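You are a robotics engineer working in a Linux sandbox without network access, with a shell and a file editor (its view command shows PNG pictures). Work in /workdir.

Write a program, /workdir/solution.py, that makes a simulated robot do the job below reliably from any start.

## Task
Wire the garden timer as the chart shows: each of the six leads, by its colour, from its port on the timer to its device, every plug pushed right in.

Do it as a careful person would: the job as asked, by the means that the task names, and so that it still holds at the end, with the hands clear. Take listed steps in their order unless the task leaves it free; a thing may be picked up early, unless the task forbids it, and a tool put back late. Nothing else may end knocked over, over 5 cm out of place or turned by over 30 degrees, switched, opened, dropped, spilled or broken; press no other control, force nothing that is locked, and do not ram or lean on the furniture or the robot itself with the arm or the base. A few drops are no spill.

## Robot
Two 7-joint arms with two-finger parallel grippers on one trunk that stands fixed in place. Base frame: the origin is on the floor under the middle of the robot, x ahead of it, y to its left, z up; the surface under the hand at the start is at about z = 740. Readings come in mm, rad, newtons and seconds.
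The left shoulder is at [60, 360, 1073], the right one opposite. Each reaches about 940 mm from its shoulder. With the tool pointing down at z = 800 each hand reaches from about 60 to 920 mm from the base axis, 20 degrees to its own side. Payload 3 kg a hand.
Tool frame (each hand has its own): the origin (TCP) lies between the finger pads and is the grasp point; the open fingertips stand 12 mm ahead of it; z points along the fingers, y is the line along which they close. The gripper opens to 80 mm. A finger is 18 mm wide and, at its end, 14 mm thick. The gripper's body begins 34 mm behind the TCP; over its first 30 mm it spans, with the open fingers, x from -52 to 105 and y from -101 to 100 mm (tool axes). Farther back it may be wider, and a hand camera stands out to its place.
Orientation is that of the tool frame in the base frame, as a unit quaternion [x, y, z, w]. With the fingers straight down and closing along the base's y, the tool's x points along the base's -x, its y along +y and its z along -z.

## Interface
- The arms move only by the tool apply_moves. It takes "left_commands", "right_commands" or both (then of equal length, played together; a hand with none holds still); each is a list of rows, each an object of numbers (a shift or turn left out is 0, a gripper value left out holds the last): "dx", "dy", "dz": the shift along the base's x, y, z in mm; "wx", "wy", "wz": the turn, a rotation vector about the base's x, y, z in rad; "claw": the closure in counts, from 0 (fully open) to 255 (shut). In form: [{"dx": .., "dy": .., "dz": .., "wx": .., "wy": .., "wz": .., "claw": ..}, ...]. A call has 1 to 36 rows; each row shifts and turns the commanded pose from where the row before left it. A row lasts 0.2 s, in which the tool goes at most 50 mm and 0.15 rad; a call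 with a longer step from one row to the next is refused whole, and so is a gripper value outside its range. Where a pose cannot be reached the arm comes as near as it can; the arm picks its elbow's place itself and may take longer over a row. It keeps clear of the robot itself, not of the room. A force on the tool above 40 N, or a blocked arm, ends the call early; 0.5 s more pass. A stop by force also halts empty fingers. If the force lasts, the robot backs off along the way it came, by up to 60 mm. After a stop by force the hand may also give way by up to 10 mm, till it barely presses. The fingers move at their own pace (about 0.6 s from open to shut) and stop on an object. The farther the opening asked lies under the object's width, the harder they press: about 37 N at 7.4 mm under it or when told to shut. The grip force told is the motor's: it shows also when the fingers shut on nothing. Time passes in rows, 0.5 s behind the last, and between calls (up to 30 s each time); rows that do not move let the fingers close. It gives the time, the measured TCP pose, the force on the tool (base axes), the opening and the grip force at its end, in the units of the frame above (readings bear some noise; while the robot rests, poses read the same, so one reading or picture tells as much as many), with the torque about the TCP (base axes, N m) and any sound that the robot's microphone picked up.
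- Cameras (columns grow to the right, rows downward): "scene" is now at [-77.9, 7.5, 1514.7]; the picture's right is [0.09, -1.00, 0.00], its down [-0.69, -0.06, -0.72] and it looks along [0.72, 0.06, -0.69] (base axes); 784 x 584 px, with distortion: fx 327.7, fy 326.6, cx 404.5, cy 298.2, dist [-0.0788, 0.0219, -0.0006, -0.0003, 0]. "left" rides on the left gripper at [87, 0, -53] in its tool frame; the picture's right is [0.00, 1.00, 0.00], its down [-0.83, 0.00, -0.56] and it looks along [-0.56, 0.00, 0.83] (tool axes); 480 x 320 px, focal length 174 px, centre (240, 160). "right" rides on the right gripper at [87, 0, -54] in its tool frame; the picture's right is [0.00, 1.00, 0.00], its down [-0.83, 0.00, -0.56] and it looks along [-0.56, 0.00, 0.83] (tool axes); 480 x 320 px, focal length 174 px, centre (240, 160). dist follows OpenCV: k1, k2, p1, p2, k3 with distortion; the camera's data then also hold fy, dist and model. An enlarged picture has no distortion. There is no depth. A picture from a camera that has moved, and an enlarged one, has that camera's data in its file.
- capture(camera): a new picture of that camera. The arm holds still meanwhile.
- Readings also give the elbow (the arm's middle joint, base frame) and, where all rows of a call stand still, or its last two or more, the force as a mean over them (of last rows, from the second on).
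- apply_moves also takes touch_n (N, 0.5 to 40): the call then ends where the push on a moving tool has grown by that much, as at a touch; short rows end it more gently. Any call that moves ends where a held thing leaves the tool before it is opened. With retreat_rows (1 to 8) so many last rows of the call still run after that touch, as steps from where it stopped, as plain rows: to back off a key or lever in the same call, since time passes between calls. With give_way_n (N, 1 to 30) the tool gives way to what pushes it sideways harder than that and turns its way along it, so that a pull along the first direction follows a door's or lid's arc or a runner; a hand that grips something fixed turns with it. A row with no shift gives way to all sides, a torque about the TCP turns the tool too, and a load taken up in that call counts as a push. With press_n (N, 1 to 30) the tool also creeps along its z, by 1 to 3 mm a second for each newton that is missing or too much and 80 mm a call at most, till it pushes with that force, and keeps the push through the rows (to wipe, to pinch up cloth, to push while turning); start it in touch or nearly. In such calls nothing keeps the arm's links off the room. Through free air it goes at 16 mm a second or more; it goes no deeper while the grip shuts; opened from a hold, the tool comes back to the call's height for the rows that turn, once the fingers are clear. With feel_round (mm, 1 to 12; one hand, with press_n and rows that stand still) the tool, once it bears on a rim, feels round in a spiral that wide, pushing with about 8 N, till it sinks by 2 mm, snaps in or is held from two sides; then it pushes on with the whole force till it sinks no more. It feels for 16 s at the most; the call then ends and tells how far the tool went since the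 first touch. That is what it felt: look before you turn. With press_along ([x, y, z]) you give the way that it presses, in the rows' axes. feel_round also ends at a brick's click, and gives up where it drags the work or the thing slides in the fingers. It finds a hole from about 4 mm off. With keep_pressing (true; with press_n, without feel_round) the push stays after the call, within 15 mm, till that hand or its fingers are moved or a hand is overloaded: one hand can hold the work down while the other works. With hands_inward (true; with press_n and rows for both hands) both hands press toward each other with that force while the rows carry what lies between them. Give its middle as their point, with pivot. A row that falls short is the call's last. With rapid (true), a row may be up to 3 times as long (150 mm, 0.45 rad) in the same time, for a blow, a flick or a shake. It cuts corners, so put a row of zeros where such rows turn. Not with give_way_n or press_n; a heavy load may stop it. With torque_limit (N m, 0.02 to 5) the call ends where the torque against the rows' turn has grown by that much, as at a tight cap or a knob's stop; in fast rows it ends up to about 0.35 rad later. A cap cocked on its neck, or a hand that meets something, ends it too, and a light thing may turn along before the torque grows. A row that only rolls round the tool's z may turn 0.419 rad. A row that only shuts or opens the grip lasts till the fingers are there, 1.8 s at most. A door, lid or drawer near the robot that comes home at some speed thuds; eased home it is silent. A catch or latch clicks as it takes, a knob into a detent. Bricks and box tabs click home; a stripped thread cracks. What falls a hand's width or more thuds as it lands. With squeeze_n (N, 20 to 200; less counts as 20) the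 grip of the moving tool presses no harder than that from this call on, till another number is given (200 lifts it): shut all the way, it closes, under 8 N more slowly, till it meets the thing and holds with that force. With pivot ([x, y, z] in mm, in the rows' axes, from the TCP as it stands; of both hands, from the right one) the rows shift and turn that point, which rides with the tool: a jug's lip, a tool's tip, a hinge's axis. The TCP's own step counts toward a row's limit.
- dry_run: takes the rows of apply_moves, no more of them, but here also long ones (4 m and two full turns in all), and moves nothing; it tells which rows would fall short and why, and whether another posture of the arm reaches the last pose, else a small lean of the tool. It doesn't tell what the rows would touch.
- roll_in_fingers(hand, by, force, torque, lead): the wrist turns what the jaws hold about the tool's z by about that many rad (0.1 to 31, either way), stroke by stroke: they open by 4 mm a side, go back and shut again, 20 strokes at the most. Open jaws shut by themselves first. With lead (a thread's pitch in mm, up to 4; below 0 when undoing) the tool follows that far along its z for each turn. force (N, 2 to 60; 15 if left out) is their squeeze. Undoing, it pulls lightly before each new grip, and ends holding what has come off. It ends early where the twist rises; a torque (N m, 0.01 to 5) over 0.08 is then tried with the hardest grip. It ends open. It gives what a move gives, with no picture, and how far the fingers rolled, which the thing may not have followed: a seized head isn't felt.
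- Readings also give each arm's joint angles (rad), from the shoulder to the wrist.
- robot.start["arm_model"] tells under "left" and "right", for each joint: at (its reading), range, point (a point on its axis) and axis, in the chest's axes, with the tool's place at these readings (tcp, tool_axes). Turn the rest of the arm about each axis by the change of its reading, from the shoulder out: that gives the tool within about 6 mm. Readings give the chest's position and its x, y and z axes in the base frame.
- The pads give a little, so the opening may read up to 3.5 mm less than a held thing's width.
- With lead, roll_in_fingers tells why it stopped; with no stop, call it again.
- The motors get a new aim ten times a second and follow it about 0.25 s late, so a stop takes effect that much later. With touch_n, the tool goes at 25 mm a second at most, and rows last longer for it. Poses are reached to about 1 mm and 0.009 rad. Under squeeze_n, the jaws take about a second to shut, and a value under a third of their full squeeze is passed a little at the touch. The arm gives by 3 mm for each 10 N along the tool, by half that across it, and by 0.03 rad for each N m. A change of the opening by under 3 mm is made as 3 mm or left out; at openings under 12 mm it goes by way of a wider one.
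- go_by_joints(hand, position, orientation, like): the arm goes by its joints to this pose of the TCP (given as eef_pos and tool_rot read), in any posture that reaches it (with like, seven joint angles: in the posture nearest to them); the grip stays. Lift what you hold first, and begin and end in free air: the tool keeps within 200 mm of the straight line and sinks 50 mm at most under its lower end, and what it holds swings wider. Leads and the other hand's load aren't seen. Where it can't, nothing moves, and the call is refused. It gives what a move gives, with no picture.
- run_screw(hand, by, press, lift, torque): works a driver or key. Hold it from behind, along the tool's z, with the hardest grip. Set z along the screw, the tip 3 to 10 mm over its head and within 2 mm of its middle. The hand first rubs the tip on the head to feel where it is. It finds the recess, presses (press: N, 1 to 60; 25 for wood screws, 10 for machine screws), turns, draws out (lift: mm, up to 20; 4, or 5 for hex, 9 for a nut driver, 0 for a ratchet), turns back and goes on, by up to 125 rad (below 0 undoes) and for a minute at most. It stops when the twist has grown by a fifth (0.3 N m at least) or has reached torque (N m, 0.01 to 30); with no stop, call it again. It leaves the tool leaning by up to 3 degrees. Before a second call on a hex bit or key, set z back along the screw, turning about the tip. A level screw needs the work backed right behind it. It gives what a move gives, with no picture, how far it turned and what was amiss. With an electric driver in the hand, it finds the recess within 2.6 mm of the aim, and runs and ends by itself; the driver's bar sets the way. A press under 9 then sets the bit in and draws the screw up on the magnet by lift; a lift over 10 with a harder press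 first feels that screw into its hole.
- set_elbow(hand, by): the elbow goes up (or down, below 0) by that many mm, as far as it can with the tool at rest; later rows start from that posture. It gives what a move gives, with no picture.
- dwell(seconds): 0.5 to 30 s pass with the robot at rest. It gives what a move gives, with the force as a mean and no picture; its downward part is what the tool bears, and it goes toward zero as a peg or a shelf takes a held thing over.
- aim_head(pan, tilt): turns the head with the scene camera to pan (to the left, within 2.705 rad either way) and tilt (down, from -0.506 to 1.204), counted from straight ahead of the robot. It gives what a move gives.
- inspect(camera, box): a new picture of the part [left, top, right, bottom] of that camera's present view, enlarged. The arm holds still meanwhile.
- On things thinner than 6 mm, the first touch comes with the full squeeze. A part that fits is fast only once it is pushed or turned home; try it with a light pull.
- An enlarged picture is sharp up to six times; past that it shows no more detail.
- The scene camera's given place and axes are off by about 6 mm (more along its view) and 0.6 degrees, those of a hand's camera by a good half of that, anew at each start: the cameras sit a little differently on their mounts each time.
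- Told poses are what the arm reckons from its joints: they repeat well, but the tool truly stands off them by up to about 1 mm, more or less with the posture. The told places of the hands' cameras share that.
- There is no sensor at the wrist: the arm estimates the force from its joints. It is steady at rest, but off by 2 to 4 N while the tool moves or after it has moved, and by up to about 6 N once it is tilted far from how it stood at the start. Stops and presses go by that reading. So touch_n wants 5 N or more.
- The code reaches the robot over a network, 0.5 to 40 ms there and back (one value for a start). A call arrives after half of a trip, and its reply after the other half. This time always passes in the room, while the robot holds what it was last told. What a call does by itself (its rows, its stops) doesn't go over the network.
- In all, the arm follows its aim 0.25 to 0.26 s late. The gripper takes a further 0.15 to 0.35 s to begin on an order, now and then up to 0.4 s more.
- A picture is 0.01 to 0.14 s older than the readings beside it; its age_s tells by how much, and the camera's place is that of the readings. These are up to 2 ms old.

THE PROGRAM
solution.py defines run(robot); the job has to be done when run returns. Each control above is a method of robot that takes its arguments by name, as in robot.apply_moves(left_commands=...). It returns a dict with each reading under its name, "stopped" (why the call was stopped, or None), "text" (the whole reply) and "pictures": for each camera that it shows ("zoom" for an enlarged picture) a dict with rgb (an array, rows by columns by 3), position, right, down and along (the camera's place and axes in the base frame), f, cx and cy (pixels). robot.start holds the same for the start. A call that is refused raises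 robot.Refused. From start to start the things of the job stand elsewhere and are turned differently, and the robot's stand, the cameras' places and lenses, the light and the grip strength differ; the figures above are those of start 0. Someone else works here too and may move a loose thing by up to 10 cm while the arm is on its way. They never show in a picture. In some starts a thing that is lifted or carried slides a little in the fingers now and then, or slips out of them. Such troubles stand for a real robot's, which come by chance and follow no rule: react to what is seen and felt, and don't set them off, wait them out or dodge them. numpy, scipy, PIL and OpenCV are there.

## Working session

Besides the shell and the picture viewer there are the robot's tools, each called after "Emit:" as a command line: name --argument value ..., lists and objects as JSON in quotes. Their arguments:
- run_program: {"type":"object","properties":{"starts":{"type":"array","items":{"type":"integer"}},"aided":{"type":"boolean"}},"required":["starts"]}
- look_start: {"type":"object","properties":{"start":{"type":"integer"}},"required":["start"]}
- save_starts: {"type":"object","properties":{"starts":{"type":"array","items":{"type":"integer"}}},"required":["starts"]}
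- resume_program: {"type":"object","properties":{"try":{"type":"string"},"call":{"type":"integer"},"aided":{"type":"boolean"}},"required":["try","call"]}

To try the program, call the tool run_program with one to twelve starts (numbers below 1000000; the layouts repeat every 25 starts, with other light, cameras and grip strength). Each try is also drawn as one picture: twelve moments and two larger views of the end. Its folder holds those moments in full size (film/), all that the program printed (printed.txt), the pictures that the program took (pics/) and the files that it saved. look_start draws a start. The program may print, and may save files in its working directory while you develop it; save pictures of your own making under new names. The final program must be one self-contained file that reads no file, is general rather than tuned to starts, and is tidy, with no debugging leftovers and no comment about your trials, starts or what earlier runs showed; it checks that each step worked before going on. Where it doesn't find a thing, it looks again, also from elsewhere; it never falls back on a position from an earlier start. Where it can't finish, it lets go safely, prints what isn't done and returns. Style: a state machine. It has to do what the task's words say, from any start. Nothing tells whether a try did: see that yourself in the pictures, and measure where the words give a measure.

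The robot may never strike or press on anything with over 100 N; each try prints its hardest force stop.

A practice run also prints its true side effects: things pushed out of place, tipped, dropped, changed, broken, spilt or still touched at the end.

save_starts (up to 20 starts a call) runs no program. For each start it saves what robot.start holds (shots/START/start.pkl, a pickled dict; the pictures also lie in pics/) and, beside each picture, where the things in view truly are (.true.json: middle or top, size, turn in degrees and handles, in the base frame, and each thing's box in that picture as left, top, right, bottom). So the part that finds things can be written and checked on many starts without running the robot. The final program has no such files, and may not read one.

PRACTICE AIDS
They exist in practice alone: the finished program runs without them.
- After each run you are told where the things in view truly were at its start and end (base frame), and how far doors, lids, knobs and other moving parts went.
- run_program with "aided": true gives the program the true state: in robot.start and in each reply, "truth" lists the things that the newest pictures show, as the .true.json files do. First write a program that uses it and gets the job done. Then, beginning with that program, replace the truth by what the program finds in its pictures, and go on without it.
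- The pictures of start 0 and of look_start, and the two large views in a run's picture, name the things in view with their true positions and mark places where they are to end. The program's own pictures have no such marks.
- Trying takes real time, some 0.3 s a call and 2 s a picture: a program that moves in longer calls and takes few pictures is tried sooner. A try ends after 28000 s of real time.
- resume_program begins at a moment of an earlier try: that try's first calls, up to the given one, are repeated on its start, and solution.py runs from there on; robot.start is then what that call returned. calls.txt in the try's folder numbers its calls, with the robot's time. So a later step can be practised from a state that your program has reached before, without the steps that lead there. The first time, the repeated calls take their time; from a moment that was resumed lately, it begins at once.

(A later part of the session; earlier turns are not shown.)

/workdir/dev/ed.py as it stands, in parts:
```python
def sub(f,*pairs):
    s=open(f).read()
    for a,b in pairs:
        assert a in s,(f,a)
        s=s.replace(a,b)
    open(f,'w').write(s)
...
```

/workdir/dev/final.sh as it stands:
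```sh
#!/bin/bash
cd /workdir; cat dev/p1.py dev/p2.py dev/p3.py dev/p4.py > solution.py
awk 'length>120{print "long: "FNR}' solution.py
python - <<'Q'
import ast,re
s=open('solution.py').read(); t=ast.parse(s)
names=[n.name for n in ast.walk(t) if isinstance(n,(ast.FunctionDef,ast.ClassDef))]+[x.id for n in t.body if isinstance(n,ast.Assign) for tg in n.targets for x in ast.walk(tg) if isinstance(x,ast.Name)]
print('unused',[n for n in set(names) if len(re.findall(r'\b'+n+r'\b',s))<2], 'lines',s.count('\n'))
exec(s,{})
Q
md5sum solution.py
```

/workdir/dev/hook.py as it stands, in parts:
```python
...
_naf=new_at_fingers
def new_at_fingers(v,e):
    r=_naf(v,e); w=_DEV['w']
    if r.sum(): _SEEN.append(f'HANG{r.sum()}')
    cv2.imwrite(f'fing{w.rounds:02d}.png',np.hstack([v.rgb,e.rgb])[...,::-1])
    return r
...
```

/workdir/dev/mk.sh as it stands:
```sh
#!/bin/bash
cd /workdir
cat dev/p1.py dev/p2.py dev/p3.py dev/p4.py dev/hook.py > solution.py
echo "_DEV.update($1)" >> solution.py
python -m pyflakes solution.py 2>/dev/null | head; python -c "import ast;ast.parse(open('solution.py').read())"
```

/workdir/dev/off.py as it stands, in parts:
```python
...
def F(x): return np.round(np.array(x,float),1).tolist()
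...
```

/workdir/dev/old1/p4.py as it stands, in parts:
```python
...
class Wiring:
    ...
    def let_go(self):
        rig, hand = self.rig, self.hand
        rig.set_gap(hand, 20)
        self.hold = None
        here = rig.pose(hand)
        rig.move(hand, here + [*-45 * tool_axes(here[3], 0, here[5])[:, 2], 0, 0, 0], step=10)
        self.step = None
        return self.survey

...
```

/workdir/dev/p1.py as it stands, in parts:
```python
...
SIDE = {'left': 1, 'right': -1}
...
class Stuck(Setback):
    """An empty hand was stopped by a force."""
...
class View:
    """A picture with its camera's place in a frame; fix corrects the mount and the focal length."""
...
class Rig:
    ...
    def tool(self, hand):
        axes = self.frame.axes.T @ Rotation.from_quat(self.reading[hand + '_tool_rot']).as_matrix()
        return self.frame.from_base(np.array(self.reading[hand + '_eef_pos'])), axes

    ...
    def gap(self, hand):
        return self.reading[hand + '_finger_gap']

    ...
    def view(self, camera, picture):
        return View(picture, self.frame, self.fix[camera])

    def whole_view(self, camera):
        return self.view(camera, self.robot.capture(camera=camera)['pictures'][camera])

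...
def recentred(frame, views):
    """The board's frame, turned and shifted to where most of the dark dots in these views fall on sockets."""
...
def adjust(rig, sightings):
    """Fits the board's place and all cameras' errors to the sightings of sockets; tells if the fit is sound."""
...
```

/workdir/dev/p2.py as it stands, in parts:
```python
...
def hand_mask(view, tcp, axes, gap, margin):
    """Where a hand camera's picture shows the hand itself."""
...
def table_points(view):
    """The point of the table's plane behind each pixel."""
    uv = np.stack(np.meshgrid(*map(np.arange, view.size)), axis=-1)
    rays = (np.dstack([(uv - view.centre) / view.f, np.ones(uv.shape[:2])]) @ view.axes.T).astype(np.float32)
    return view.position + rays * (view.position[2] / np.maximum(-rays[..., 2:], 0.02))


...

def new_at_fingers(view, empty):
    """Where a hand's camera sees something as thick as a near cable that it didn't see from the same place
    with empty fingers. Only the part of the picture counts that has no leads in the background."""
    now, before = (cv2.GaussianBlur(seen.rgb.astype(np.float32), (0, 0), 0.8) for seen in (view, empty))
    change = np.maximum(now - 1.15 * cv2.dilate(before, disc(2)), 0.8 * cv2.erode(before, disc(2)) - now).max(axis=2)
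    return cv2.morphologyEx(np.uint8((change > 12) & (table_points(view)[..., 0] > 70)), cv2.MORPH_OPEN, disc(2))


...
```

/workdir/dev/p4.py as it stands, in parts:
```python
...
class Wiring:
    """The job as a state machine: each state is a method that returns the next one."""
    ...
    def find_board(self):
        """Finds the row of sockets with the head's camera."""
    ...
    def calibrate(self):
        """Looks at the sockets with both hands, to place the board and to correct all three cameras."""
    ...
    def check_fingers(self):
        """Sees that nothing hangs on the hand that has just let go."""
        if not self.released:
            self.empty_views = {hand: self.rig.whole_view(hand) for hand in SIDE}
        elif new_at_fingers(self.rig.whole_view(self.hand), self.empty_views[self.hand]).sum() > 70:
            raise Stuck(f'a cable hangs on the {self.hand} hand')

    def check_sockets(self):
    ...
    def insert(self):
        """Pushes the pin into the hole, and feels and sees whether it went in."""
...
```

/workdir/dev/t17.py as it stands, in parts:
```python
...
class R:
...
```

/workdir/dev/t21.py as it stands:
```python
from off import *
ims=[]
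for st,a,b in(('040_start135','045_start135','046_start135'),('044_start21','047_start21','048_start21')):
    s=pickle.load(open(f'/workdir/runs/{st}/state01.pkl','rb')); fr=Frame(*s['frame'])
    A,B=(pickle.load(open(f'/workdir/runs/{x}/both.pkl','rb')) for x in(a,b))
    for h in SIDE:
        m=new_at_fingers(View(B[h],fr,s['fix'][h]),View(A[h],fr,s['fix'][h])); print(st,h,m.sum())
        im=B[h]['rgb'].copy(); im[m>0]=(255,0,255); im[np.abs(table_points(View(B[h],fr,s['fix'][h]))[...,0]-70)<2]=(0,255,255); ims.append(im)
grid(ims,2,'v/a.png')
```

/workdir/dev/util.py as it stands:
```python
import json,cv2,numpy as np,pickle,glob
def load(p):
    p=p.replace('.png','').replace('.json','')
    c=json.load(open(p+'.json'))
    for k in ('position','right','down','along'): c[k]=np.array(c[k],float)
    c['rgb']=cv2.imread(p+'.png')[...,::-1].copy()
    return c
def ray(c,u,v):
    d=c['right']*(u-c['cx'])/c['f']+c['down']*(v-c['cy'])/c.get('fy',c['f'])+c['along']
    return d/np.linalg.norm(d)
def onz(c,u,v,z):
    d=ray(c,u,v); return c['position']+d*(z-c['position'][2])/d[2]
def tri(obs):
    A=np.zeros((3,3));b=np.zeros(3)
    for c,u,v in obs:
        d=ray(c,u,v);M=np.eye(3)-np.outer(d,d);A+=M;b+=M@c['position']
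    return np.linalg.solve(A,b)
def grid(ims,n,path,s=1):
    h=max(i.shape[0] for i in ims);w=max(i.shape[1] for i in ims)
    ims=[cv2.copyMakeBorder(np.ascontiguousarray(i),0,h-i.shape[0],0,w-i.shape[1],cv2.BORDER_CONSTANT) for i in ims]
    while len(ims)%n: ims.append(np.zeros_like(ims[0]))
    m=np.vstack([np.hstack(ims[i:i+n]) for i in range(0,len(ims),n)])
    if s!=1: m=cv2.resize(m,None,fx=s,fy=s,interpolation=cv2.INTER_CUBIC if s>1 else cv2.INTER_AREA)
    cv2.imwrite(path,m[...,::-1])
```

View /workdir/dev/v/a.png

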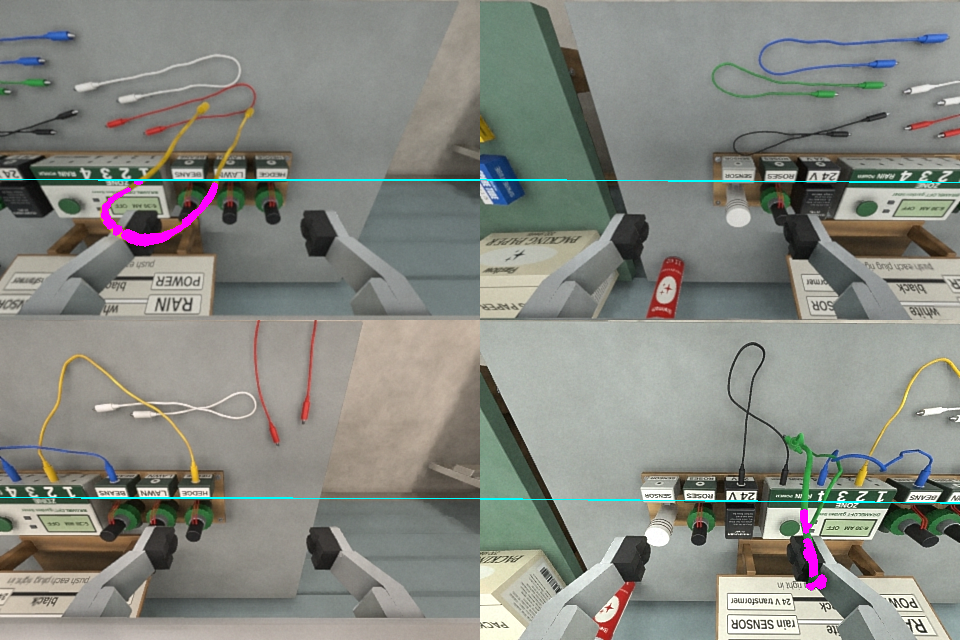

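```bash
cd /workdir/dev && python - <<'E'
from ed import *
sub('p2.py',
('''def new_at_fingers(view, empty):
    """Where a hand's camera sees something as thick as a near cable that it didn't see from the same place
    with empty fingers. Only the part of the picture counts that has no leads in the background."""''',
'''def new_at_fingers(view, empty, hand):
    """Where a hand's camera sees something by the fingers, as thick as a near cable,
    that it didn't see from the same place when they were empty."""'''),
("np.uint8((change > 12) & (table_points(view)[..., 0] > 70))","np.uint8((change > 12) & hand_mask(view, *hand, margin=14))"))
sub('p4.py',
('''        if not self.released:
            self.empty_views = {hand: self.rig.whole_view(hand) for hand in SIDE}
        elif new_at_fingers(self.rig.whole_view(self.hand), self.empty_views[self.hand]).sum() > 70:
            raise Stuck(f'a cable hangs on the {self.hand} hand')
''','''        rig, hand = self.rig, self.hand
        if not self.released:
            self.empty_views = {own: rig.whole_view(own) for own in SIDE}
        elif new_at_fingers(rig.whole_view(hand), self.empty_views[hand], (*rig.tool(hand), rig.gap(hand))).sum() > 70:
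            raise Stuck(f'a cable hangs on the {hand} hand')
'''))
sub('hook.py',("def new_at_fingers(v,e):\n    r=_naf(v,e)","def new_at_fingers(v,e,h):\n    r=_naf(v,e,h)"))
sub('t21.py',("m=new_at_fingers(View(B[h],fr,s['fix'][h]),View(A[h],fr,s['fix'][h]))","u=View(B[h],fr,np.zeros(7)); o,ax=s['mount'][h]; axes=u.axes@ax.T; m=new_at_fingers(View(B[h],fr,s['fix'][h]),View(A[h],fr,s['fix'][h]),(u.position-axes@o,axes,80))"))
E
python t21.py; ./final.sh; ./mk.sh "stop=60"; df -h /workdir | tail -1
```

```text
040_start135 left 1236
040_start135 right 0
044_start21 left 0
044_start21 right 759
unused [] lines 1710
2e104821ac17d3b11bfa60f59a9d7493  solution.py
/dev/vda        252G   18G   64G  22% /
```

Emit:
run_program --starts '[37,38,39,40,41,42,43,44,45,46,47,48]'

```text
start 37: the program ran to its end; ended at 1984 s after 978 calls; force stops 0; side effects: none; picture: runs/049_start37/film.png
truly, at the start (base frame, mm): green lead middle [668.0, -287.0, 742.0]; green plug middle [610.0, -125.0, 746.0], turned -171.0 degrees; green plug middle [662.0, -189.0, 746.0], turned 70.0 degrees; yellow lead middle [591.0, 153.0, 743.0]; yellow plug middle [555.0, -11.0, 746.0], turned 171.0 degrees; yellow plug middle [600.0, 50.0, 746.0], turned -3.0 degrees; red lead middle [695.0, 192.0, 743.0]; red plug middle [721.0, 27.0, 746.0], turned -167.0 degrees; red plug middle [739.0, 97.0, 746.0], turned 17.0 degrees; blue lead middle [598.0, -403.0, 742.0]; blue plug middle [568.0, -238.0, 746.0], turned 14.0 degrees; blue plug middle [607.0, -300.0, 746.0], turned 156.0 degrees; white lead middle [637.0, 201.0, 744.0]; white plug middle [631.0, 38.0, 746.0], turned 169.0 degrees; white plug middle [660.0, 95.0, 746.0], turned 7.0 degrees; black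 lead middle [712.0, -360.0, 743.0]
truly, at the end (base frame, mm): green lead middle [652.0, 94.0, 763.0]; green plug middle [762.0, -10.0, 787.0], turned 88.0 degrees; green plug middle [762.0, 147.0, 787.0], turned -89.0 degrees; yellow lead middle [667.0, 83.0, 759.0]; yellow plug middle [762.0, 224.0, 787.0], turned 102.0 degrees; yellow plug middle [761.0, -46.0, 787.0], turned -116.0 degrees; red lead middle [666.0, -224.0, 769.0]; red plug middle [761.0, -83.0, 787.0], turned 92.0 degrees; red plug middle [762.0, -347.0, 787.0], turned -90.0 degrees; blue lead middle [658.0, -3.0, 761.0]; blue plug middle [762.0, -118.0, 787.0], turned 88.0 degrees; blue plug middle [761.0, 69.0, 787.0], turned -89.0 degrees; white lead middle [677.0, -305.0, 770.0]; white plug middle [762.0, -154.0, 787.0], turned 90.0 degrees; white plug middle [761.0, -425.0, 787.0], turned 96.0 degrees; black lead middle [653.0, -187.0, 760.0]
survey: a cable hangs on the right hand
survey: a cable hangs on the right hand
survey: a cable hangs on the right hand
All twelve plugs are right in.
rounds 25 troubles 3 t 1983.8

start 38: the program ran to its end; ended at 1937 s after 962 calls; force stops 0; side effects: none; picture: runs/049_start38/film.png
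truly, at the start (base frame, mm): green lead middle [606.0, -263.0, 744.0]; green plug middle [659.0, -104.0, 746.0], turned 160.0 degrees; green plug middle [674.0, -180.0, 746.0], turned 152.0 degrees; yellow lead middle [564.0, 188.0, 744.0]; yellow plug middle [549.0, 20.0, 746.0], turned -179.0 degrees; yellow plug middle [571.0, 86.0, 746.0], turned 179.0 degrees; red lead middle [639.0, 210.0, 744.0]; red plug middle [726.0, 69.0, 746.0], turned 35.0 degrees; red plug middle [716.0, 137.0, 746.0], turned 37.0 degrees; blue lead middle [583.0, -249.0, 743.0]; blue plug middle [567.0, -81.0, 746.0], turned 165.0 degrees; blue plug middle [602.0, -149.0, 746.0], turned -179.0 degrees; white lead middle [615.0, 161.0, 742.0]; white plug middle [646.0, -3.0, 746.0], turned 19.0 degrees; white plug middle [660.0, 66.0, 746.0], turned -168.0 degrees; black lead middle [672.0, -254.0, 742.0]
truly, at the end (base frame, mm): green lead middle [652.0, 87.0, 768.0]; green plug middle [762.0, 197.0, 787.0], turned 90.0 degrees; green plug middle [762.0, 40.0, 787.0], turned 90.0 degrees; yellow lead middle [646.0, 141.0, 759.0]; yellow plug middle [761.0, 4.0, 787.0], turned 93.0 degrees; yellow plug middle [762.0, 275.0, 787.0], turned -91.0 degrees; red lead middle [664.0, -178.0, 771.0]; red plug middle [762.0, -33.0, 787.0], turned 92.0 degrees; red plug middle [762.0, -297.0, 787.0], turned -89.0 degrees; blue lead middle [666.0, 26.0, 762.0]; blue plug middle [762.0, 119.0, 787.0], turned -90.0 degrees; blue plug middle [762.0, -68.0, 787.0], turned -93.0 degrees; white lead middle [664.0, -251.0, 781.0]; white plug middle [762.0, -104.0, 787.0], turned 91.0 degrees; white plug middle [762.0, -375.0, 787.0], turned -89.0 degrees; black lead middle [662.0, -124.0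, 763.0]
All twelve plugs are right in.
rounds 22 troubles 0 t 1937.4

start 39: the program ran to its end; ended at 1940 s after 986 calls; force stops 0; side effects: none; picture: runs/049_start39/film.png
truly, at the start (base frame, mm): green lead middle [639.0, -295.0, 742.0]; green plug middle [653.0, -128.0, 746.0], turned 160.0 degrees; green plug middle [675.0, -197.0, 746.0], turned 167.0 degrees; yellow lead middle [538.0, 308.0, 739.0]; yellow plug middle [592.0, 149.0, 746.0], turned -156.0 degrees; yellow plug middle [595.0, 222.0, 746.0], turned -156.0 degrees; red lead middle [710.0, 280.0, 742.0]; red plug middle [713.0, 113.0, 746.0], turned -177.0 degrees; red plug middle [739.0, 181.0, 746.0], turned 11.0 degrees; blue lead middle [561.0, -251.0, 742.0]; blue plug middle [551.0, -84.0, 746.0], turned 8.0 degrees; blue plug middle [582.0, -150.0, 746.0], turned 149.0 degrees; white lead middle [616.0, 265.0, 742.0]; white plug middle [639.0, 99.0, 746.0], turned 179.0 degrees; white plug middle [656.0, 170.0, 746.0], turned -171.0 degrees; black lead middle [698.0, -138.0, 742.0]
truly, at the end (base frame, mm): green lead middle [652.0, 198.0, 763.0]; green plug middle [762.0, 90.0, 787.0], turned 89.0 degrees; green plug middle [762.0, 247.0, 787.0], turned 90.0 degrees; yellow lead middle [651.0, 175.0, 760.0]; yellow plug middle [762.0, 325.0, 787.0], turned -89.0 degrees; yellow plug middle [761.0, 54.0, 786.0], turned 56.0 degrees; red lead middle [681.0, -130.0, 771.0]; red plug middle [761.0, 17.0, 787.0], turned 89.0 degrees; red plug middle [762.0, -247.0, 787.0], turned -90.0 degrees; blue lead middle [662.0, 113.0, 763.0]; blue plug middle [762.0, -18.0, 787.0], turned 89.0 degrees; blue plug middle [762.0, 169.0, 787.0], turned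 91.0 degrees; white lead middle [670.0, -206.0, 768.0]; white plug middle [761.0, -54.0, 787.0], turned 91.0 degrees; white plug middle [762.0, -325.0, 787.0], turned 89.0 degrees; black lead middle [652.0, -105.0, 761.0]
All twelve plugs are right in.
rounds 23 troubles 0 t 1940.4

start 40: the program ran to its end; ended at 2116 s after 1087 calls; force stops 0; side effects: none; picture: runs/049_start40/film.png
truly, at the start (base frame, mm): green lead middle [645.0, -209.0, 742.0]; green plug middle [635.0, -42.0, 746.0], turned 168.0 degrees; green plug middle [667.0, -107.0, 746.0], turned 175.0 degrees; yellow lead middle [556.0, 241.0, 742.0]; yellow plug middle [554.0, 73.0, 746.0], turned 178.0 degrees; yellow plug middle [582.0, 140.0, 746.0], turned -179.0 degrees; red lead middle [713.0, 265.0, 742.0]; red plug middle [720.0, 98.0, 746.0], turned 161.0 degrees; red plug middle [744.0, 166.0, 746.0], turned 14.0 degrees; blue lead middle [570.0, -201.0, 742.0]; blue plug middle [568.0, -34.0, 746.0], turned 5.0 degrees; blue plug middle [596.0, -101.0, 746.0], turned 147.0 degrees; white lead middle [679.0, 364.0, 743.0]; white plug middle [641.0, 200.0, 746.0], turned 169.0 degrees; white plug middle [683.0, 261.0, 746.0], turned -176.0 degrees; black lead middle [705.0, -141.0, 742.0]
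truly, at the end (base frame, mm): green lead middle [655.0, 260.0, 767.0]; green plug middle [761.0, 140.0, 787.0], turned 89.0 degrees; green plug middle [762.0, 297.0, 787.0], turned 89.0 degrees; yellow lead middle [669.0, 268.0, 776.0]; yellow plug middle [762.0, 375.0, 787.0], turned 91.0 degrees; yellow plug middle [762.0, 104.0, 787.0], turned -92.0 degrees; red lead middle [653.0, -56.0, 760.0]; red plug middle [762.0, -197.0, 787.0], turned 90.0 degrees; red plug middle [762.0, 68.0, 787.0], turned 91.0 degrees; blue lead middle [665.0, 167.0, 759.0]; blue plug middle [762.0, 32.0, 787.0], turned 89.0 degrees; blue plug middle [762.0, 219.0, 787.0], turned 90.0 degrees; white lead middle [670.0, -147.0, 766.0]; white plug middle [762.0, -5.0, 787.0], turned -170.0 degrees; white plug middle [762.0, -275.0, 787.0], turned 90.0 degrees; black lead middle [652.0, -53.0, 760.0]
approach: the fingers have no room at the red lead
approach: the fingers have no room at the red lead
survey: a cable hangs on the right hand
take: the fingers stand 0.0 mm apart on the red lead
All twelve plugs are right in.
rounds 28 troubles 4 t 2115.5

start 41: the program ran to its end; ended at 2073 s after 1060 calls; force stops 0; side effects: none; picture: runs/049_start41/film.png
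truly, at the start (base frame, mm): green lead middle [590.0, -168.0, 745.0]; green plug middle [643.0, -14.0, 746.0], turned 152.0 degrees; green plug middle [652.0, -87.0, 746.0], turned 158.0 degrees; yellow lead middle [523.0, 243.0, 734.0]; yellow plug middle [578.0, 85.0, 746.0], turned -154.0 degrees; yellow plug middle [579.0, 158.0, 746.0], turned -154.0 degrees; red lead middle [692.0, 250.0, 742.0]; red plug middle [707.0, 83.0, 746.0], turned -174.0 degrees; red plug middle [728.0, 153.0, 746.0], turned 14.0 degrees; blue lead middle [620.0, -317.0, 742.0]; blue plug middle [562.0, -159.0, 746.0], turned 174.0 degrees; blue plug middle [611.0, -213.0, 746.0], turned -179.0 degrees; white lead middle [605.0, 239.0, 742.0]; white plug middle [646.0, 76.0, 746.0], turned -164.0 degrees; white plug middle [656.0, 148.0, 746.0], turned -164.0 degrees; black lead middle [732.0, -213.0, 742.0]
truly, at the end (base frame, mm): green lead middle [639.0, 196.0, 767.0]; green plug middle [762.0, 90.0, 787.0], turned 86.0 degrees; green plug middle [762.0, 247.0, 787.0], turned -94.0 degrees; yellow lead middle [681.0, 175.0, 761.0]; yellow plug middle [762.0, 325.0, 787.0], turned -85.0 degrees; yellow plug middle [762.0, 54.0, 787.0], turned 88.0 degrees; red lead middle [662.0, -128.0, 772.0]; red plug middle [761.0, 17.0, 787.0], turned 92.0 degrees; red plug middle [762.0, -247.0, 787.0], turned -91.0 degrees; blue lead middle [657.0, 103.0, 759.0]; blue plug middle [762.0, -18.0, 787.0], turned 90.0 degrees; blue plug middle [761.0, 169.0, 787.0], turned 90.0 degrees; white lead middle [663.0, -203.0, 781.0]; white plug middle [762.0, -54.0, 787.0], turned 91.0 degrees; white plug middle [762.0, -325.0, 787.0], turned -89.0 degrees; black lead middle [653.0, -85.0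, 765.0]
take: the fingers stand 0.0 mm apart on the green lead
take: the fingers stand 0.0 mm apart on the green lead
All twelve plugs are right in.
rounds 25 troubles 2 t 2073.2

start 42: the program ran to its end; ended at 2154 s after 1095 calls; force stops 0; side effects: none; picture: runs/049_start42/film.png
truly, at the start (base frame, mm): green lead middle [615.0, -211.0, 742.0]; green plug middle [615.0, -43.0, 746.0], turned 6.0 degrees; green plug middle [642.0, -111.0, 746.0], turned 171.0 degrees; yellow lead middle [564.0, 214.0, 742.0]; yellow plug middle [560.0, 46.0, 746.0], turned 176.0 degrees; yellow plug middle [589.0, 113.0, 746.0], turned 179.0 degrees; red lead middle [702.0, 228.0, 742.0]; red plug middle [702.0, 60.0, 746.0], turned -179.0 degrees; red plug middle [729.0, 128.0, 746.0], turned 9.0 degrees; blue lead middle [571.0, -300.0, 743.0]; blue plug middle [561.0, -131.0, 746.0], turned 5.0 degrees; blue plug middle [595.0, -200.0, 746.0], turned -170.0 degrees; white lead middle [592.0, 142.0, 743.0]; white plug middle [583.0, -23.0, 746.0], turned 176.0 degrees; white plug middle [617.0, 41.0, 746.0], turned 178.0 degrees; black lead middle [733.0, -181.0, 742.0]
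truly, at the end (base frame, mm): green lead middle [653.0, 193.0, 759.0]; green plug middle [762.0, 90.0, 787.0], turned 89.0 degrees; green plug middle [762.0, 247.0, 787.0], turned -88.0 degrees; yellow lead middle [668.0, 172.0, 768.0]; yellow plug middle [762.0, 325.0, 787.0], turned 93.0 degrees; yellow plug middle [762.0, 54.0, 787.0], turned -91.0 degrees; red lead middle [669.0, -136.0, 769.0]; red plug middle [762.0, 18.0, 787.0], turned 91.0 degrees; red plug middle [762.0, -247.0, 787.0], turned -89.0 degrees; blue lead middle [664.0, 102.0, 758.0]; blue plug middle [762.0, -18.0, 787.0], turned 89.0 degrees; blue plug middle [762.0, 169.0, 787.0], turned -89.0 degrees; white lead middle [695.0, -185.0, 775.0]; white plug middle [762.0, -54.0, 787.0], turned -97.0 degrees; white plug middle [762.0, -325.0, 787.0], turned -92.0 degrees; black lead middle [688.0, -180.0, 779.0]
survey: a cable hangs on the right hand
haul_in: the fingers stand 0.0 mm apart on the black lead
survey: a cable hangs on the right hand
survey: a cable hangs on the right hand
All twelve plugs are right in.
rounds 28 troubles 4 t 2154.4

start 43: the program ran to its end; ended at 56 s after 104 calls; force stops 0; side effects: none; picture: runs/049_start43/film.png
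truly, at the start (base frame, mm): green lead middle [658.0, -192.0, 745.0]; green plug middle [653.0, -27.0, 746.0], turned 0.0 degrees; green plug middle [686.0, -93.0, 746.0], turned 178.0 degrees; yellow lead middle [564.0, 229.0, 742.0]; yellow plug middle [570.0, 61.0, 746.0], turned -179.0 degrees; yellow plug middle [594.0, 129.0, 746.0], turned -177.0 degrees; red lead middle [722.0, 257.0, 742.0]; red plug middle [699.0, 91.0, 746.0], turned 174.0 degrees; red plug middle [736.0, 154.0, 746.0], turned 2.0 degrees; blue lead middle [640.0, -234.0, 743.0]; blue plug middle [614.0, -67.0, 746.0], turned 11.0 degrees; blue plug middle [651.0, -133.0, 746.0], turned 2.0 degrees; white lead middle [656.0, 363.0, 742.0]; white plug middle [660.0, 195.0, 746.0], turned -176.0 degrees; white plug middle [686.0, 263.0, 746.0], turned -177.0 degrees; black lead middle [694.0, -239.0, 743.0]
truly, at the end (base frame, mm): green lead middle [658.0, -192.0, 745.0]; green plug middle [653.0, -27.0, 746.0], turned 0.0 degrees; green plug middle [686.0, -93.0, 746.0], turned 178.0 degrees; yellow lead middle [564.0, 229.0, 742.0]; yellow plug middle [570.0, 61.0, 746.0], turned -179.0 degrees; yellow plug middle [594.0, 129.0, 746.0], turned -177.0 degrees; red lead middle [722.0, 257.0, 742.0]; red plug middle [699.0, 91.0, 746.0], turned 174.0 degrees; red plug middle [736.0, 154.0, 746.0], turned 2.0 degrees; blue lead middle [640.0, -234.0, 743.0]; blue plug middle [614.0, -67.0, 746.0], turned 11.0 degrees; blue plug middle [651.0, -133.0, 746.0], turned 2.0 degrees; white lead middle [656.0, 363.0, 742.0]; white plug middle [660.0, 195.0, 746.0], turned -176.0 degrees; white plug middle [686.0, 263.0, 746.0], turned -177.0 degrees; black lead middle [694.0, -239.0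, 743.0]
calibrate: a camera sees too few sockets
calibrate: a camera sees too few sockets
calibrate: a camera sees too few sockets
find_board: the sockets aren't seen
find_board: the sockets aren't seen
Not done: yellow to HEDGE, green to LAWN, blue to BEANS, green to ZONE 1, yellow to ZONE 2, red to ZONE 3, blue to ZONE 4, white to RAIN, black to POWER, black to 24 V, red to ROSES, white to SENSOR
rounds 0 troubles 5 t 55.6

start 44: the program ran to its end; ended at 1981 s after 1003 calls; force stops 1, the hardest at 40 N; side effects: none; picture: runs/049_start44/film.png
truly, at the start (base frame, mm): green lead middle [624.0, -288.0, 743.0]; green plug middle [648.0, -116.0, 746.0], turned 146.0 degrees; green plug middle [664.0, -202.0, 746.0], turned -13.0 degrees; yellow lead middle [561.0, 248.0, 742.0]; yellow plug middle [585.0, 82.0, 746.0], turned -174.0 degrees; yellow plug middle [603.0, 153.0, 746.0], turned -172.0 degrees; red lead middle [713.0, 234.0, 742.0]; red plug middle [711.0, 66.0, 746.0], turned -179.0 degrees; red plug middle [739.0, 133.0, 746.0], turned 9.0 degrees; blue lead middle [526.0, -156.0, 732.0]; blue plug middle [568.0, 4.0, 746.0], turned -24.0 degrees; blue plug middle [573.0, -68.0, 746.0], turned -23.0 degrees; white lead middle [628.0, 139.0, 742.0]; white plug middle [655.0, -25.0, 746.0], turned -158.0 degrees; white plug middle [654.0, 47.0, 746.0], turned -154.0 degrees; black lead middle [656.0, -226.0, 746.0]
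truly, at the end (base frame, mm): green lead middle [637.0, 179.0, 765.0]; green plug middle [762.0, 90.0, 787.0], turned 91.0 degrees; green plug middle [762.0, 247.0, 787.0], turned -93.0 degrees; yellow lead middle [671.0, 216.0, 774.0]; yellow plug middle [762.0, 325.0, 787.0], turned 91.0 degrees; yellow plug middle [762.0, 54.0, 787.0], turned -92.0 degrees; red lead middle [686.0, -132.0, 763.0]; red plug middle [762.0, -247.0, 787.0], turned 90.0 degrees; red plug middle [761.0, 17.0, 786.0], turned 119.0 degrees; blue lead middle [689.0, 94.0, 779.0]; blue plug middle [762.0, -18.0, 787.0], turned -95.0 degrees; blue plug middle [762.0, 169.0, 787.0], turned 91.0 degrees; white lead middle [674.0, -203.0, 767.0]; white plug middle [762.0, -55.0, 787.0], turned 98.0 degrees; white plug middle [762.0, -325.0, 787.0], turned 89.0 degrees; black lead middle [635.0, -148.0, 763.0]
approach: the fingers have no room at the red lead
All twelve plugs are right in.
rounds 24 troubles 1 t 1981.3

start 45: the program ran to its end; ended at 1828 s after 958 calls; force stops 0; side effects: none; picture: runs/049_start45/film.png
truly, at the start (base frame, mm): green lead middle [604.0, -283.0, 742.0]; green plug middle [641.0, -120.0, 746.0], turned 153.0 degrees; green plug middle [653.0, -192.0, 746.0], turned 159.0 degrees; yellow lead middle [516.0, 268.0, 726.0]; yellow plug middle [567.0, 111.0, 746.0], turned -155.0 degrees; yellow plug middle [569.0, 184.0, 746.0], turned -155.0 degrees; red lead middle [669.0, 236.0, 743.0]; red plug middle [728.0, 79.0, 746.0], turned 27.0 degrees; red plug middle [729.0, 152.0, 746.0], turned 21.0 degrees; blue lead middle [518.0, -172.0, 727.0]; blue plug middle [578.0, -18.0, 746.0], turned -30.0 degrees; blue plug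 middle [573.0, -91.0, 746.0], turned -30.0 degrees; white lead middle [661.0, 301.0, 744.0]; white plug middle [618.0, 139.0, 746.0], turned -7.0 degrees; white plug middle [649.0, 200.0, 746.0], turned -117.0 degrees; black lead middle [693.0, -221.0, 742.0]
truly, at the end (base frame, mm): green lead middle [655.0, 197.0, 760.0]; green plug middle [762.0, 90.0, 787.0], turned 89.0 degrees; green plug middle [762.0, 247.0, 787.0], turned 90.0 degrees; yellow lead middle [688.0, 161.0, 764.0]; yellow plug middle [762.0, 324.0, 786.0], turned 83.0 degrees; yellow plug middle [762.0, 54.0, 787.0], turned -85.0 degrees; red lead middle [668.0, -129.0, 769.0]; red plug middle [761.0, 17.0, 787.0], turned 92.0 degrees; red plug middle [762.0, -247.0, 787.0], turned 90.0 degrees; blue lead middle [641.0, 51.0, 762.0]; blue plug middle [762.0, 169.0, 787.0], turned -88.0 degrees; blue plug middle [762.0, -18.0, 787.0], turned -90.0 degrees; white lead middle [679.0, -200.0, 775.0]; white plug middle [762.0, -55.0, 787.0], turned 91.0 degrees; white plug middle [762.0, -325.0, 787.0], turned 90.0 degrees; black lead middle [657.0, -84.0, 760.0]
All twelve plugs are right in.
rounds 22 troubles 0 t 1828.3

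start 46: the program ran to its end; ended at 2411 s after 1234 calls; force stops 0; side effects: none; picture: runs/049_start46/film.png
truly, at the start (base frame, mm): green lead middle [616.0, -325.0, 745.0]; green plug middle [650.0, -160.0, 746.0], turned -16.0 degrees; green plug middle [650.0, -232.0, 746.0], turned 1.0 degrees; yellow lead middle [544.0, 85.0, 742.0]; yellow plug middle [558.0, -83.0, 746.0], turned -171.0 degrees; yellow plug middle [579.0, -13.0, 746.0], turned -171.0 degrees; red lead middle [673.0, 157.0, 743.0]; red plug middle [728.0, 0.0, 746.0], turned -157.0 degrees; red plug middle [736.0, 73.0, 746.0], turned 16.0 degrees; blue lead middle [583.0, -351.0, 745.0]; blue plug middle [550.0, -194.0, 746.0], turned -7.0 degrees; blue plug middle [593.0, -241.0, 746.0], turned 1.0 degrees; white lead middle [701.0, 114.0, 743.0]; white plug middle [636.0, -42.0, 746.0], turned -15.0 degrees; white plug middle [686.0, 14.0, 746.0], turned -28.0 degrees; black lead middle [651.0, -334.0, 744.0]
truly, at the end (base frame, mm): green lead middle [657.0, 77.0, 774.0]; green plug middle [762.0, 147.0, 787.0], turned 90.0 degrees; green plug middle [762.0, -10.0, 787.0], turned -94.0 degrees; yellow lead middle [648.0, 77.0, 766.0]; yellow plug middle [762.0, 225.0, 787.0], turned -78.0 degrees; yellow plug middle [762.0, -46.0, 787.0], turned -68.0 degrees; red lead middle [664.0, -230.0, 771.0]; red plug middle [762.0, -83.0, 787.0], turned 92.0 degrees; red plug middle [762.0, -347.0, 787.0], turned 89.0 degrees; blue lead middle [656.0, -22.0, 774.0]; blue plug middle [761.0, 69.0, 787.0], turned 91.0 degrees; blue plug middle [762.0, -118.0, 786.0], turned -104.0 degrees; white lead middle [656.0, -275.0, 762.0]; white plug middle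 [762.0, -425.0, 787.0], turned 89.0 degrees; white plug middle [761.0, -154.0, 787.0], turned 89.0 degrees; black lead middle [658.0, -249.0, 784.0]
lay_out: the black lead was held up
lay_down: the fingers stand 0.0 mm apart on the white lead
The green plug doesn't go into ZONE 1; it is taken anew.
approach: the fingers have no room at the green lead
approach: the fingers have no room at the green lead
take: the fingers stand 0.0 mm apart on the green lead
All twelve plugs are right in.
rounds 30 troubles 5 t 2411.3

start 47: the program ran to its end; ended at 2283 s after 1165 calls; force stops 0; side effects: none; picture: runs/049_start47/film.png
truly, at the start (base frame, mm): green lead middle [637.0, -290.0, 743.0]; green plug middle [664.0, -129.0, 746.0], turned 170.0 degrees; green plug middle [676.0, -189.0, 746.0], turned 161.0 degrees; yellow lead middle [594.0, 247.0, 742.0]; yellow plug middle [599.0, 80.0, 746.0], turned -177.0 degrees; yellow plug middle [627.0, 148.0, 746.0], turned -175.0 degrees; red lead middle [730.0, 258.0, 742.0]; red plug middle [706.0, 92.0, 746.0], turned 173.0 degrees; red plug middle [743.0, 155.0, 746.0], turned 1.0 degrees; blue lead middle [603.0, -184.0, 743.0]; blue plug middle [577.0, -13.0, 746.0], turned 177.0 degrees; blue plug middle [615.0, -88.0, 746.0], turned -172.0 degrees; white lead middle [620.0, 190.0, 743.0]; white plug middle [646.0, 24.0, 746.0], turned -167.0 degrees; white plug middle [663.0, 95.0, 746.0], turned -167.0 degrees; black lead middle [712.0, -209.0, 742.0]
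truly, at the end (base frame, mm): green lead middle [653.0, 190.0, 765.0]; green plug middle [762.0, 90.0, 787.0], turned 89.0 degrees; green plug middle [761.0, 246.0, 786.0], turned 73.0 degrees; yellow lead middle [666.0, 187.0, 767.0]; yellow plug middle [762.0, 325.0, 787.0], turned 92.0 degrees; yellow plug middle [762.0, 54.0, 787.0], turned -92.0 degrees; red lead middle [662.0, -126.0, 769.0]; red plug middle [761.0, 17.0, 787.0], turned 102.0 degrees; red plug middle [761.0, -247.0, 787.0], turned -92.0 degrees; blue lead middle [656.0, 101.0, 761.0]; blue plug middle [762.0, -18.0, 787.0], turned 90.0 degrees; blue plug middle [761.0, 168.0, 787.0], turned -89.0 degrees; white lead middle [667.0, -203.0, 767.0]; white plug middle [762.0, -54.0, 787.0], turned 92.0 degrees; white plug middle [762.0, -325.0, 787.0], turned -96.0 degrees; black lead middle [642.0, -111.0, 767.0]
lay_down: the fingers stand 0.0 mm apart on the red lead
take: the fingers met something beside the black lead
survey: a cable hangs on the left hand
All twelve plugs are right in.
rounds 30 troubles 3 t 2282.6

start 48: the program ran to its end; ended at 2084 s after 1062 calls; force stops 0; side effects: none; picture: runs/049_start48/film.png
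truly, at the start (base frame, mm): green lead middle [617.0, -298.0, 742.0]; green plug middle [671.0, -139.0, 746.0], turned -23.0 degrees; green plug middle [676.0, -213.0, 746.0], turned 153.0 degrees; yellow lead middle [553.0, 253.0, 742.0]; yellow plug middle [561.0, 85.0, 746.0], turned -179.0 degrees; yellow plug middle [585.0, 154.0, 746.0], turned -176.0 degrees; red lead middle [720.0, 225.0, 742.0]; red plug middle [717.0, 58.0, 746.0], turned -180.0 degrees; red plug middle [746.0, 125.0, 746.0], turned 8.0 degrees; blue lead middle [513.0, -196.0, 719.0]; blue plug middle [565.0, -42.0, 746.0], turned -28.0 degrees; blue plug middle [562.0, -116.0, 746.0], turned -28.0 degrees; white lead middle [626.0, 273.0, 742.0]; white plug middle [653.0, 107.0, 746.0], turned -168.0 degrees; white plug middle [669.0, 179.0, 746.0], turned -169.0 degrees; black lead middle [696.0, -158.0, 742.0]
truly, at the end (base frame, mm): green lead middle [654.0, 197.0, 759.0]; green plug middle [761.0, 90.0, 787.0], turned 88.0 degrees; green plug middle [762.0, 246.0, 787.0], turned -88.0 degrees; yellow lead middle [678.0, 188.0, 753.0]; yellow plug middle [761.0, 325.0, 786.0], turned -73.0 degrees; yellow plug middle [761.0, 54.0, 787.0], turned 88.0 degrees; red lead middle [663.0, -124.0, 773.0]; red plug middle [762.0, 18.0, 787.0], turned 91.0 degrees; red plug middle [761.0, -247.0, 787.0], turned 93.0 degrees; blue lead middle [708.0, 108.0, 784.0]; blue plug middle [761.0, -18.0, 787.0], turned 102.0 degrees; blue plug middle [762.0, 169.0, 787.0], turned 91.0 degrees; white lead middle [664.0, -200.0, 769.0]; white plug middle [761.0, -55.0, 787.0], turned 92.0 degrees; white plug middle [762.0, -325.0, 787.0], turned -89.0 degrees; black lead middle [651.0, -115.0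, 759.0]
take: the fingers stand 0.0 mm apart on the red lead
take: the fingers stand 0.0 mm apart on the red lead
take: the fingers stand 0.0 mm apart on the red lead
All twelve plugs are right in.
rounds 26 troubles 3 t 2084.1
```

```bash
cd /workdir/dev; grep -o "HANG[0-9]*" ../runs/049_*/log.txt | sed 's/.*start//;s/.log.txt//' | tr '\n' ' '; echo; cat t17.py; cat ../runs/049_start43/log.txt | cut -c1-200; python - <<'E'
from util import *
import glob
fs=sorted(glob.glob('/workdir/runs/049_start43/pics/*_zoom.png'),key=lambda f:int(f.split('/')[-1].split('_')[0]))
ims=[cv2.resize(cv2.imread(f)[...,::-1],(480,320),interpolation=cv2.INTER_AREA) for f in fs[:11]]+[cv2.resize(cv2.imread(fs[19])[...,::-1],(480,320))]
grid(ims,3,'v/a.png')
E
```

```text
37:HANG564 37:HANG4081 37:HANG269 40:HANG2394 41:HANG14 41:HANG14 41:HANG14 41:HANG17 41:HANG36 41:HANG36 42:HANG77 42:HANG20 42:HANG29 42:HANG67 42:HANG87 42:HANG35 42:HANG20 42:HANG56 42:HANG889 42:HANG68 42:HANG64 47:HANG22 47:HANG119 
from off import *
from multiprocessing import Pool
cv2.setNumThreads(1)
class R:
    def __init__(s): s.frame=Frame(); s.fix={c:np.zeros(7) for c in ('scene','left','right')}
    view=Rig.view
    def move_both(s,*a,**k): pass
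    def parked(s,h): return None
    def look(s,c,pts): return s.view(c,s.pics.pop(0))
class Done(Exception): pass
def one(a):
    d,rolled=a
    fs=sorted(glob.glob(d+'/pics/*_zoom.png'),key=lambda f:int(f.split('/')[-1].split('_')[0]))[:23]
    r=R(); r.pics=[load(f) for f in fs]
    if rolled:
        for p in r.pics[:3]:
            M=Rotation.from_rotvec(np.radians(rolled)*p['along']).as_matrix()
            for k in('right','down'): p[k]=M@p[k]
    w=Wiring.__new__(Wiring); w.rig=r
    def stop(): raise Done
    w.go_to_lookouts=stop
    log=[]
    import off
    ad=off.adjust
    def spy(rig,s):
        c=Counter(c for c,_,f in s for _ in f); y=rig.frame.yaw; ok=ad(rig,s); log.append(f"{y:.1f}:{c['scene']}/{c['left']}/{c['right']}"); return ok
    off.adjust=spy
    y0=99
    try:
        w.find_board(); y0=r.frame.yaw; w.calibrate()
    except Done: res='ok'
    except Setback as e: res=str(e)+str(Counter(c for c,_,f in w.sightings for _ in f) if hasattr(w,'sightings') else '')
    off.adjust=ad
    spread={'scene':[6,6,12,.012,.012,.012,.01]}
    mx=max(np.abs(r.fix[c]/spread.get(c,[4,4,6,.006,.006,.006,.01])).max() for c in r.fix)
    return f"{d.split('/')[-1]} {rolled} y0 {y0:.1f} {' '.join(log)} {F(r.frame.origin)} {r.frame.yaw:.2f} max {mx:.1f} {res}"
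if __name__=='__main__':
    rolls=eval(sys.argv[1])
    ds=[d for p in sys.argv[2:] for d in sorted(glob.glob('/workdir/runs/'+p))]
    with Pool(os.cpu_count()) as P:
        for l in P.imap(one,[(d,x) for d in ds for x in rolls]): print(l,flush=True)
#0 t2 5s find_board  
#4 t17 20s calibrate [764.3, 48.4, 740.0] 1.12 top None !!! a camera sees too few sockets
#29 t18 2s recover  
#31 t21 4s find_board  
#35 t33 17s calibrate [763.2, 49.2, 740.0] 1.30 top None !!! a camera sees too few sockets
#60 t34 2s recover  
#62 t37 4s find_board  
#66 t49 17s calibrate [764.8, 48.7, 740.0] 1.11 top None !!! a camera sees too few sockets
#91 t51 2s recover  
#93 t52 3s find_board  !!! the sockets aren't seen
#97 t53 2s recover  
#99 t54 3s find_board  !!! the sockets aren't seen
#103 t54 0s recover  
#103 t56 1s finish  
```

View /workdir/dev/v/a.png

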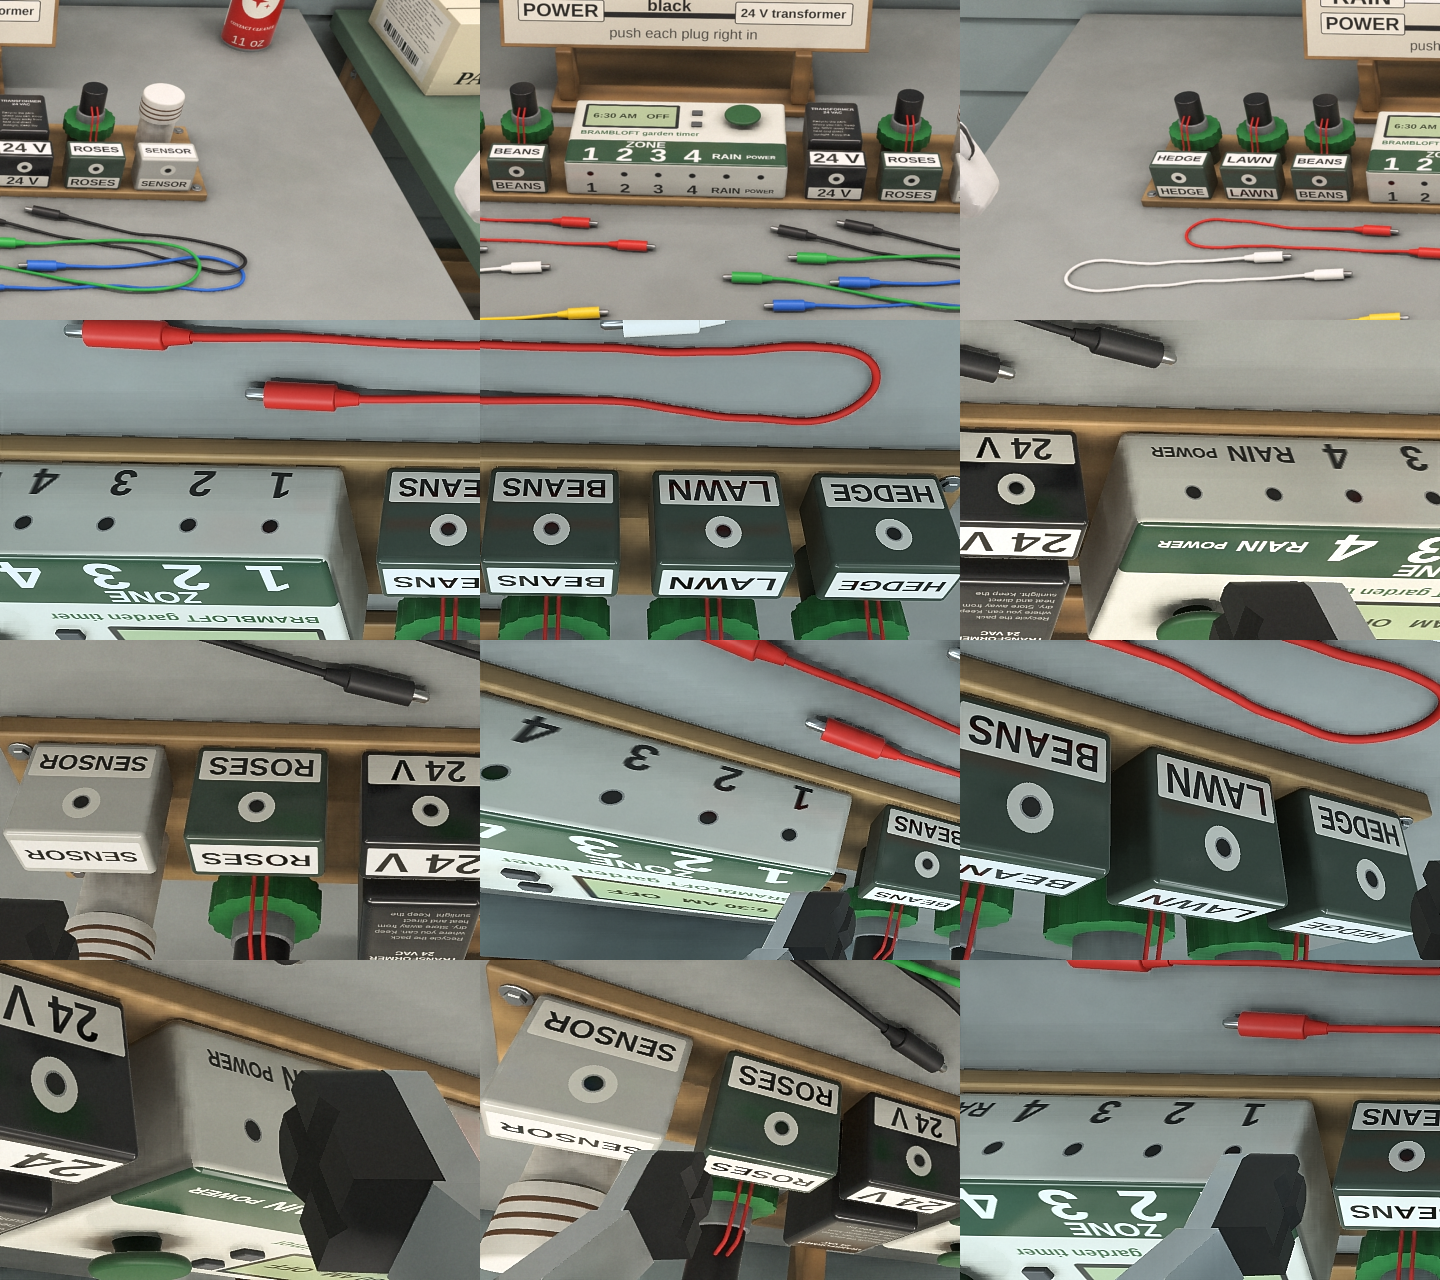

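```bash
cd /workdir/dev && cat > t22.py <<'E'
from t17 import *
import off
d='/workdir/runs/'+sys.argv[1]
fs=sorted(glob.glob(d+'/pics/*_zoom.png'),key=lambda f:int(f.split('/')[-1].split('_')[0]))[:23]
r=R(); r.pics=[load(f) for f in fs]
w=Wiring.__new__(Wiring); w.rig=r
w.find_board(); print(F(r.frame.origin),r.frame.yaw); f0=r.frame
for k,h in((3,'left'),(5,'right')):
    try:
        f=recentred(f0,[r.view(h,load(x)) for x in fs[k:k+2]]); print(h,F(f.origin),f.yaw)
    except Setback as e: print(h,e)
def stop(): raise Done
w.go_to_lookouts=stop
try: w.calibrate()
except Exception as e: print(repr(e))
print(F(r.frame.origin),r.frame.yaw)
print([(c[0],len(f)) for c,_,f in w.sightings])
print(adjust(r,w.sightings),F(r.frame.origin),r.frame.yaw,{c:F(v*[1,1,1,1000,1000,1000,1000]) for c,v in r.fix.items()})
E
python t22.py 049_start43; python - <<'E'
import sys; sys.path.insert(0,'/workdir/dev')
from util import *
import re
ims=[]
for s in (37,40,41,42,47):
    L=open(f'/workdir/runs/049_start{s}/log.txt').read().split('\n'); n=0
    for l in L:
        if ' survey ' in l:
            n+=1; m=re.search(r'HANG(\d+)',l)
            if m and int(m.group(1))>70:
                im=cv2.imread(f'/workdir/runs/049_start{s}/fing{n:02d}.png')[:,:480,::-1].copy(); cv2.putText(im,f'{s}:{n} {m.group(1)}',(3,16),0,0.6,(255,0,255),2); ims.append(im)
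grid(ims,3,'/workdir/dev/v/a.png')
E
```

```text
[756.5, 47.5, 740.0] 1.6180943
left [789.8, 53.8, 740.0] 0.11809432506561279
right [769.1, 48.2, 740.0] -0.3819056749343872
Setback('a camera sees too few sockets')
[764.3, 48.4, 740.0] 1.1180943250656128
[('s', 3), ('s', 9), ('s', 5), ('l', 0), ('l', 0), ('r', 3), ('r', 3), ('l', 3), ('l', 1), ('r', 2), ('r', 2), ('l', 1), ('l', 2), ('r', 3), ('r', 3), ('l', 1), ('l', 1), ('r', 3), ('r', 2), ('l', 0), ('l', 0), ('r', 2), ('r', 3)]
False [776.2, 50.7, 739.1] 0.01627573954815428 {'scene': [1.2, -1.6, -0.9, 9.7, -3.3, 15.3, -1.0], 'left': [-11.2, -3.9, -10.2, 10.0, 27.4, -1.4, 57.1], 'right': [0.4, 5.1, -5.9, 4.2, -0.8, -6.1, 0.9]}
```

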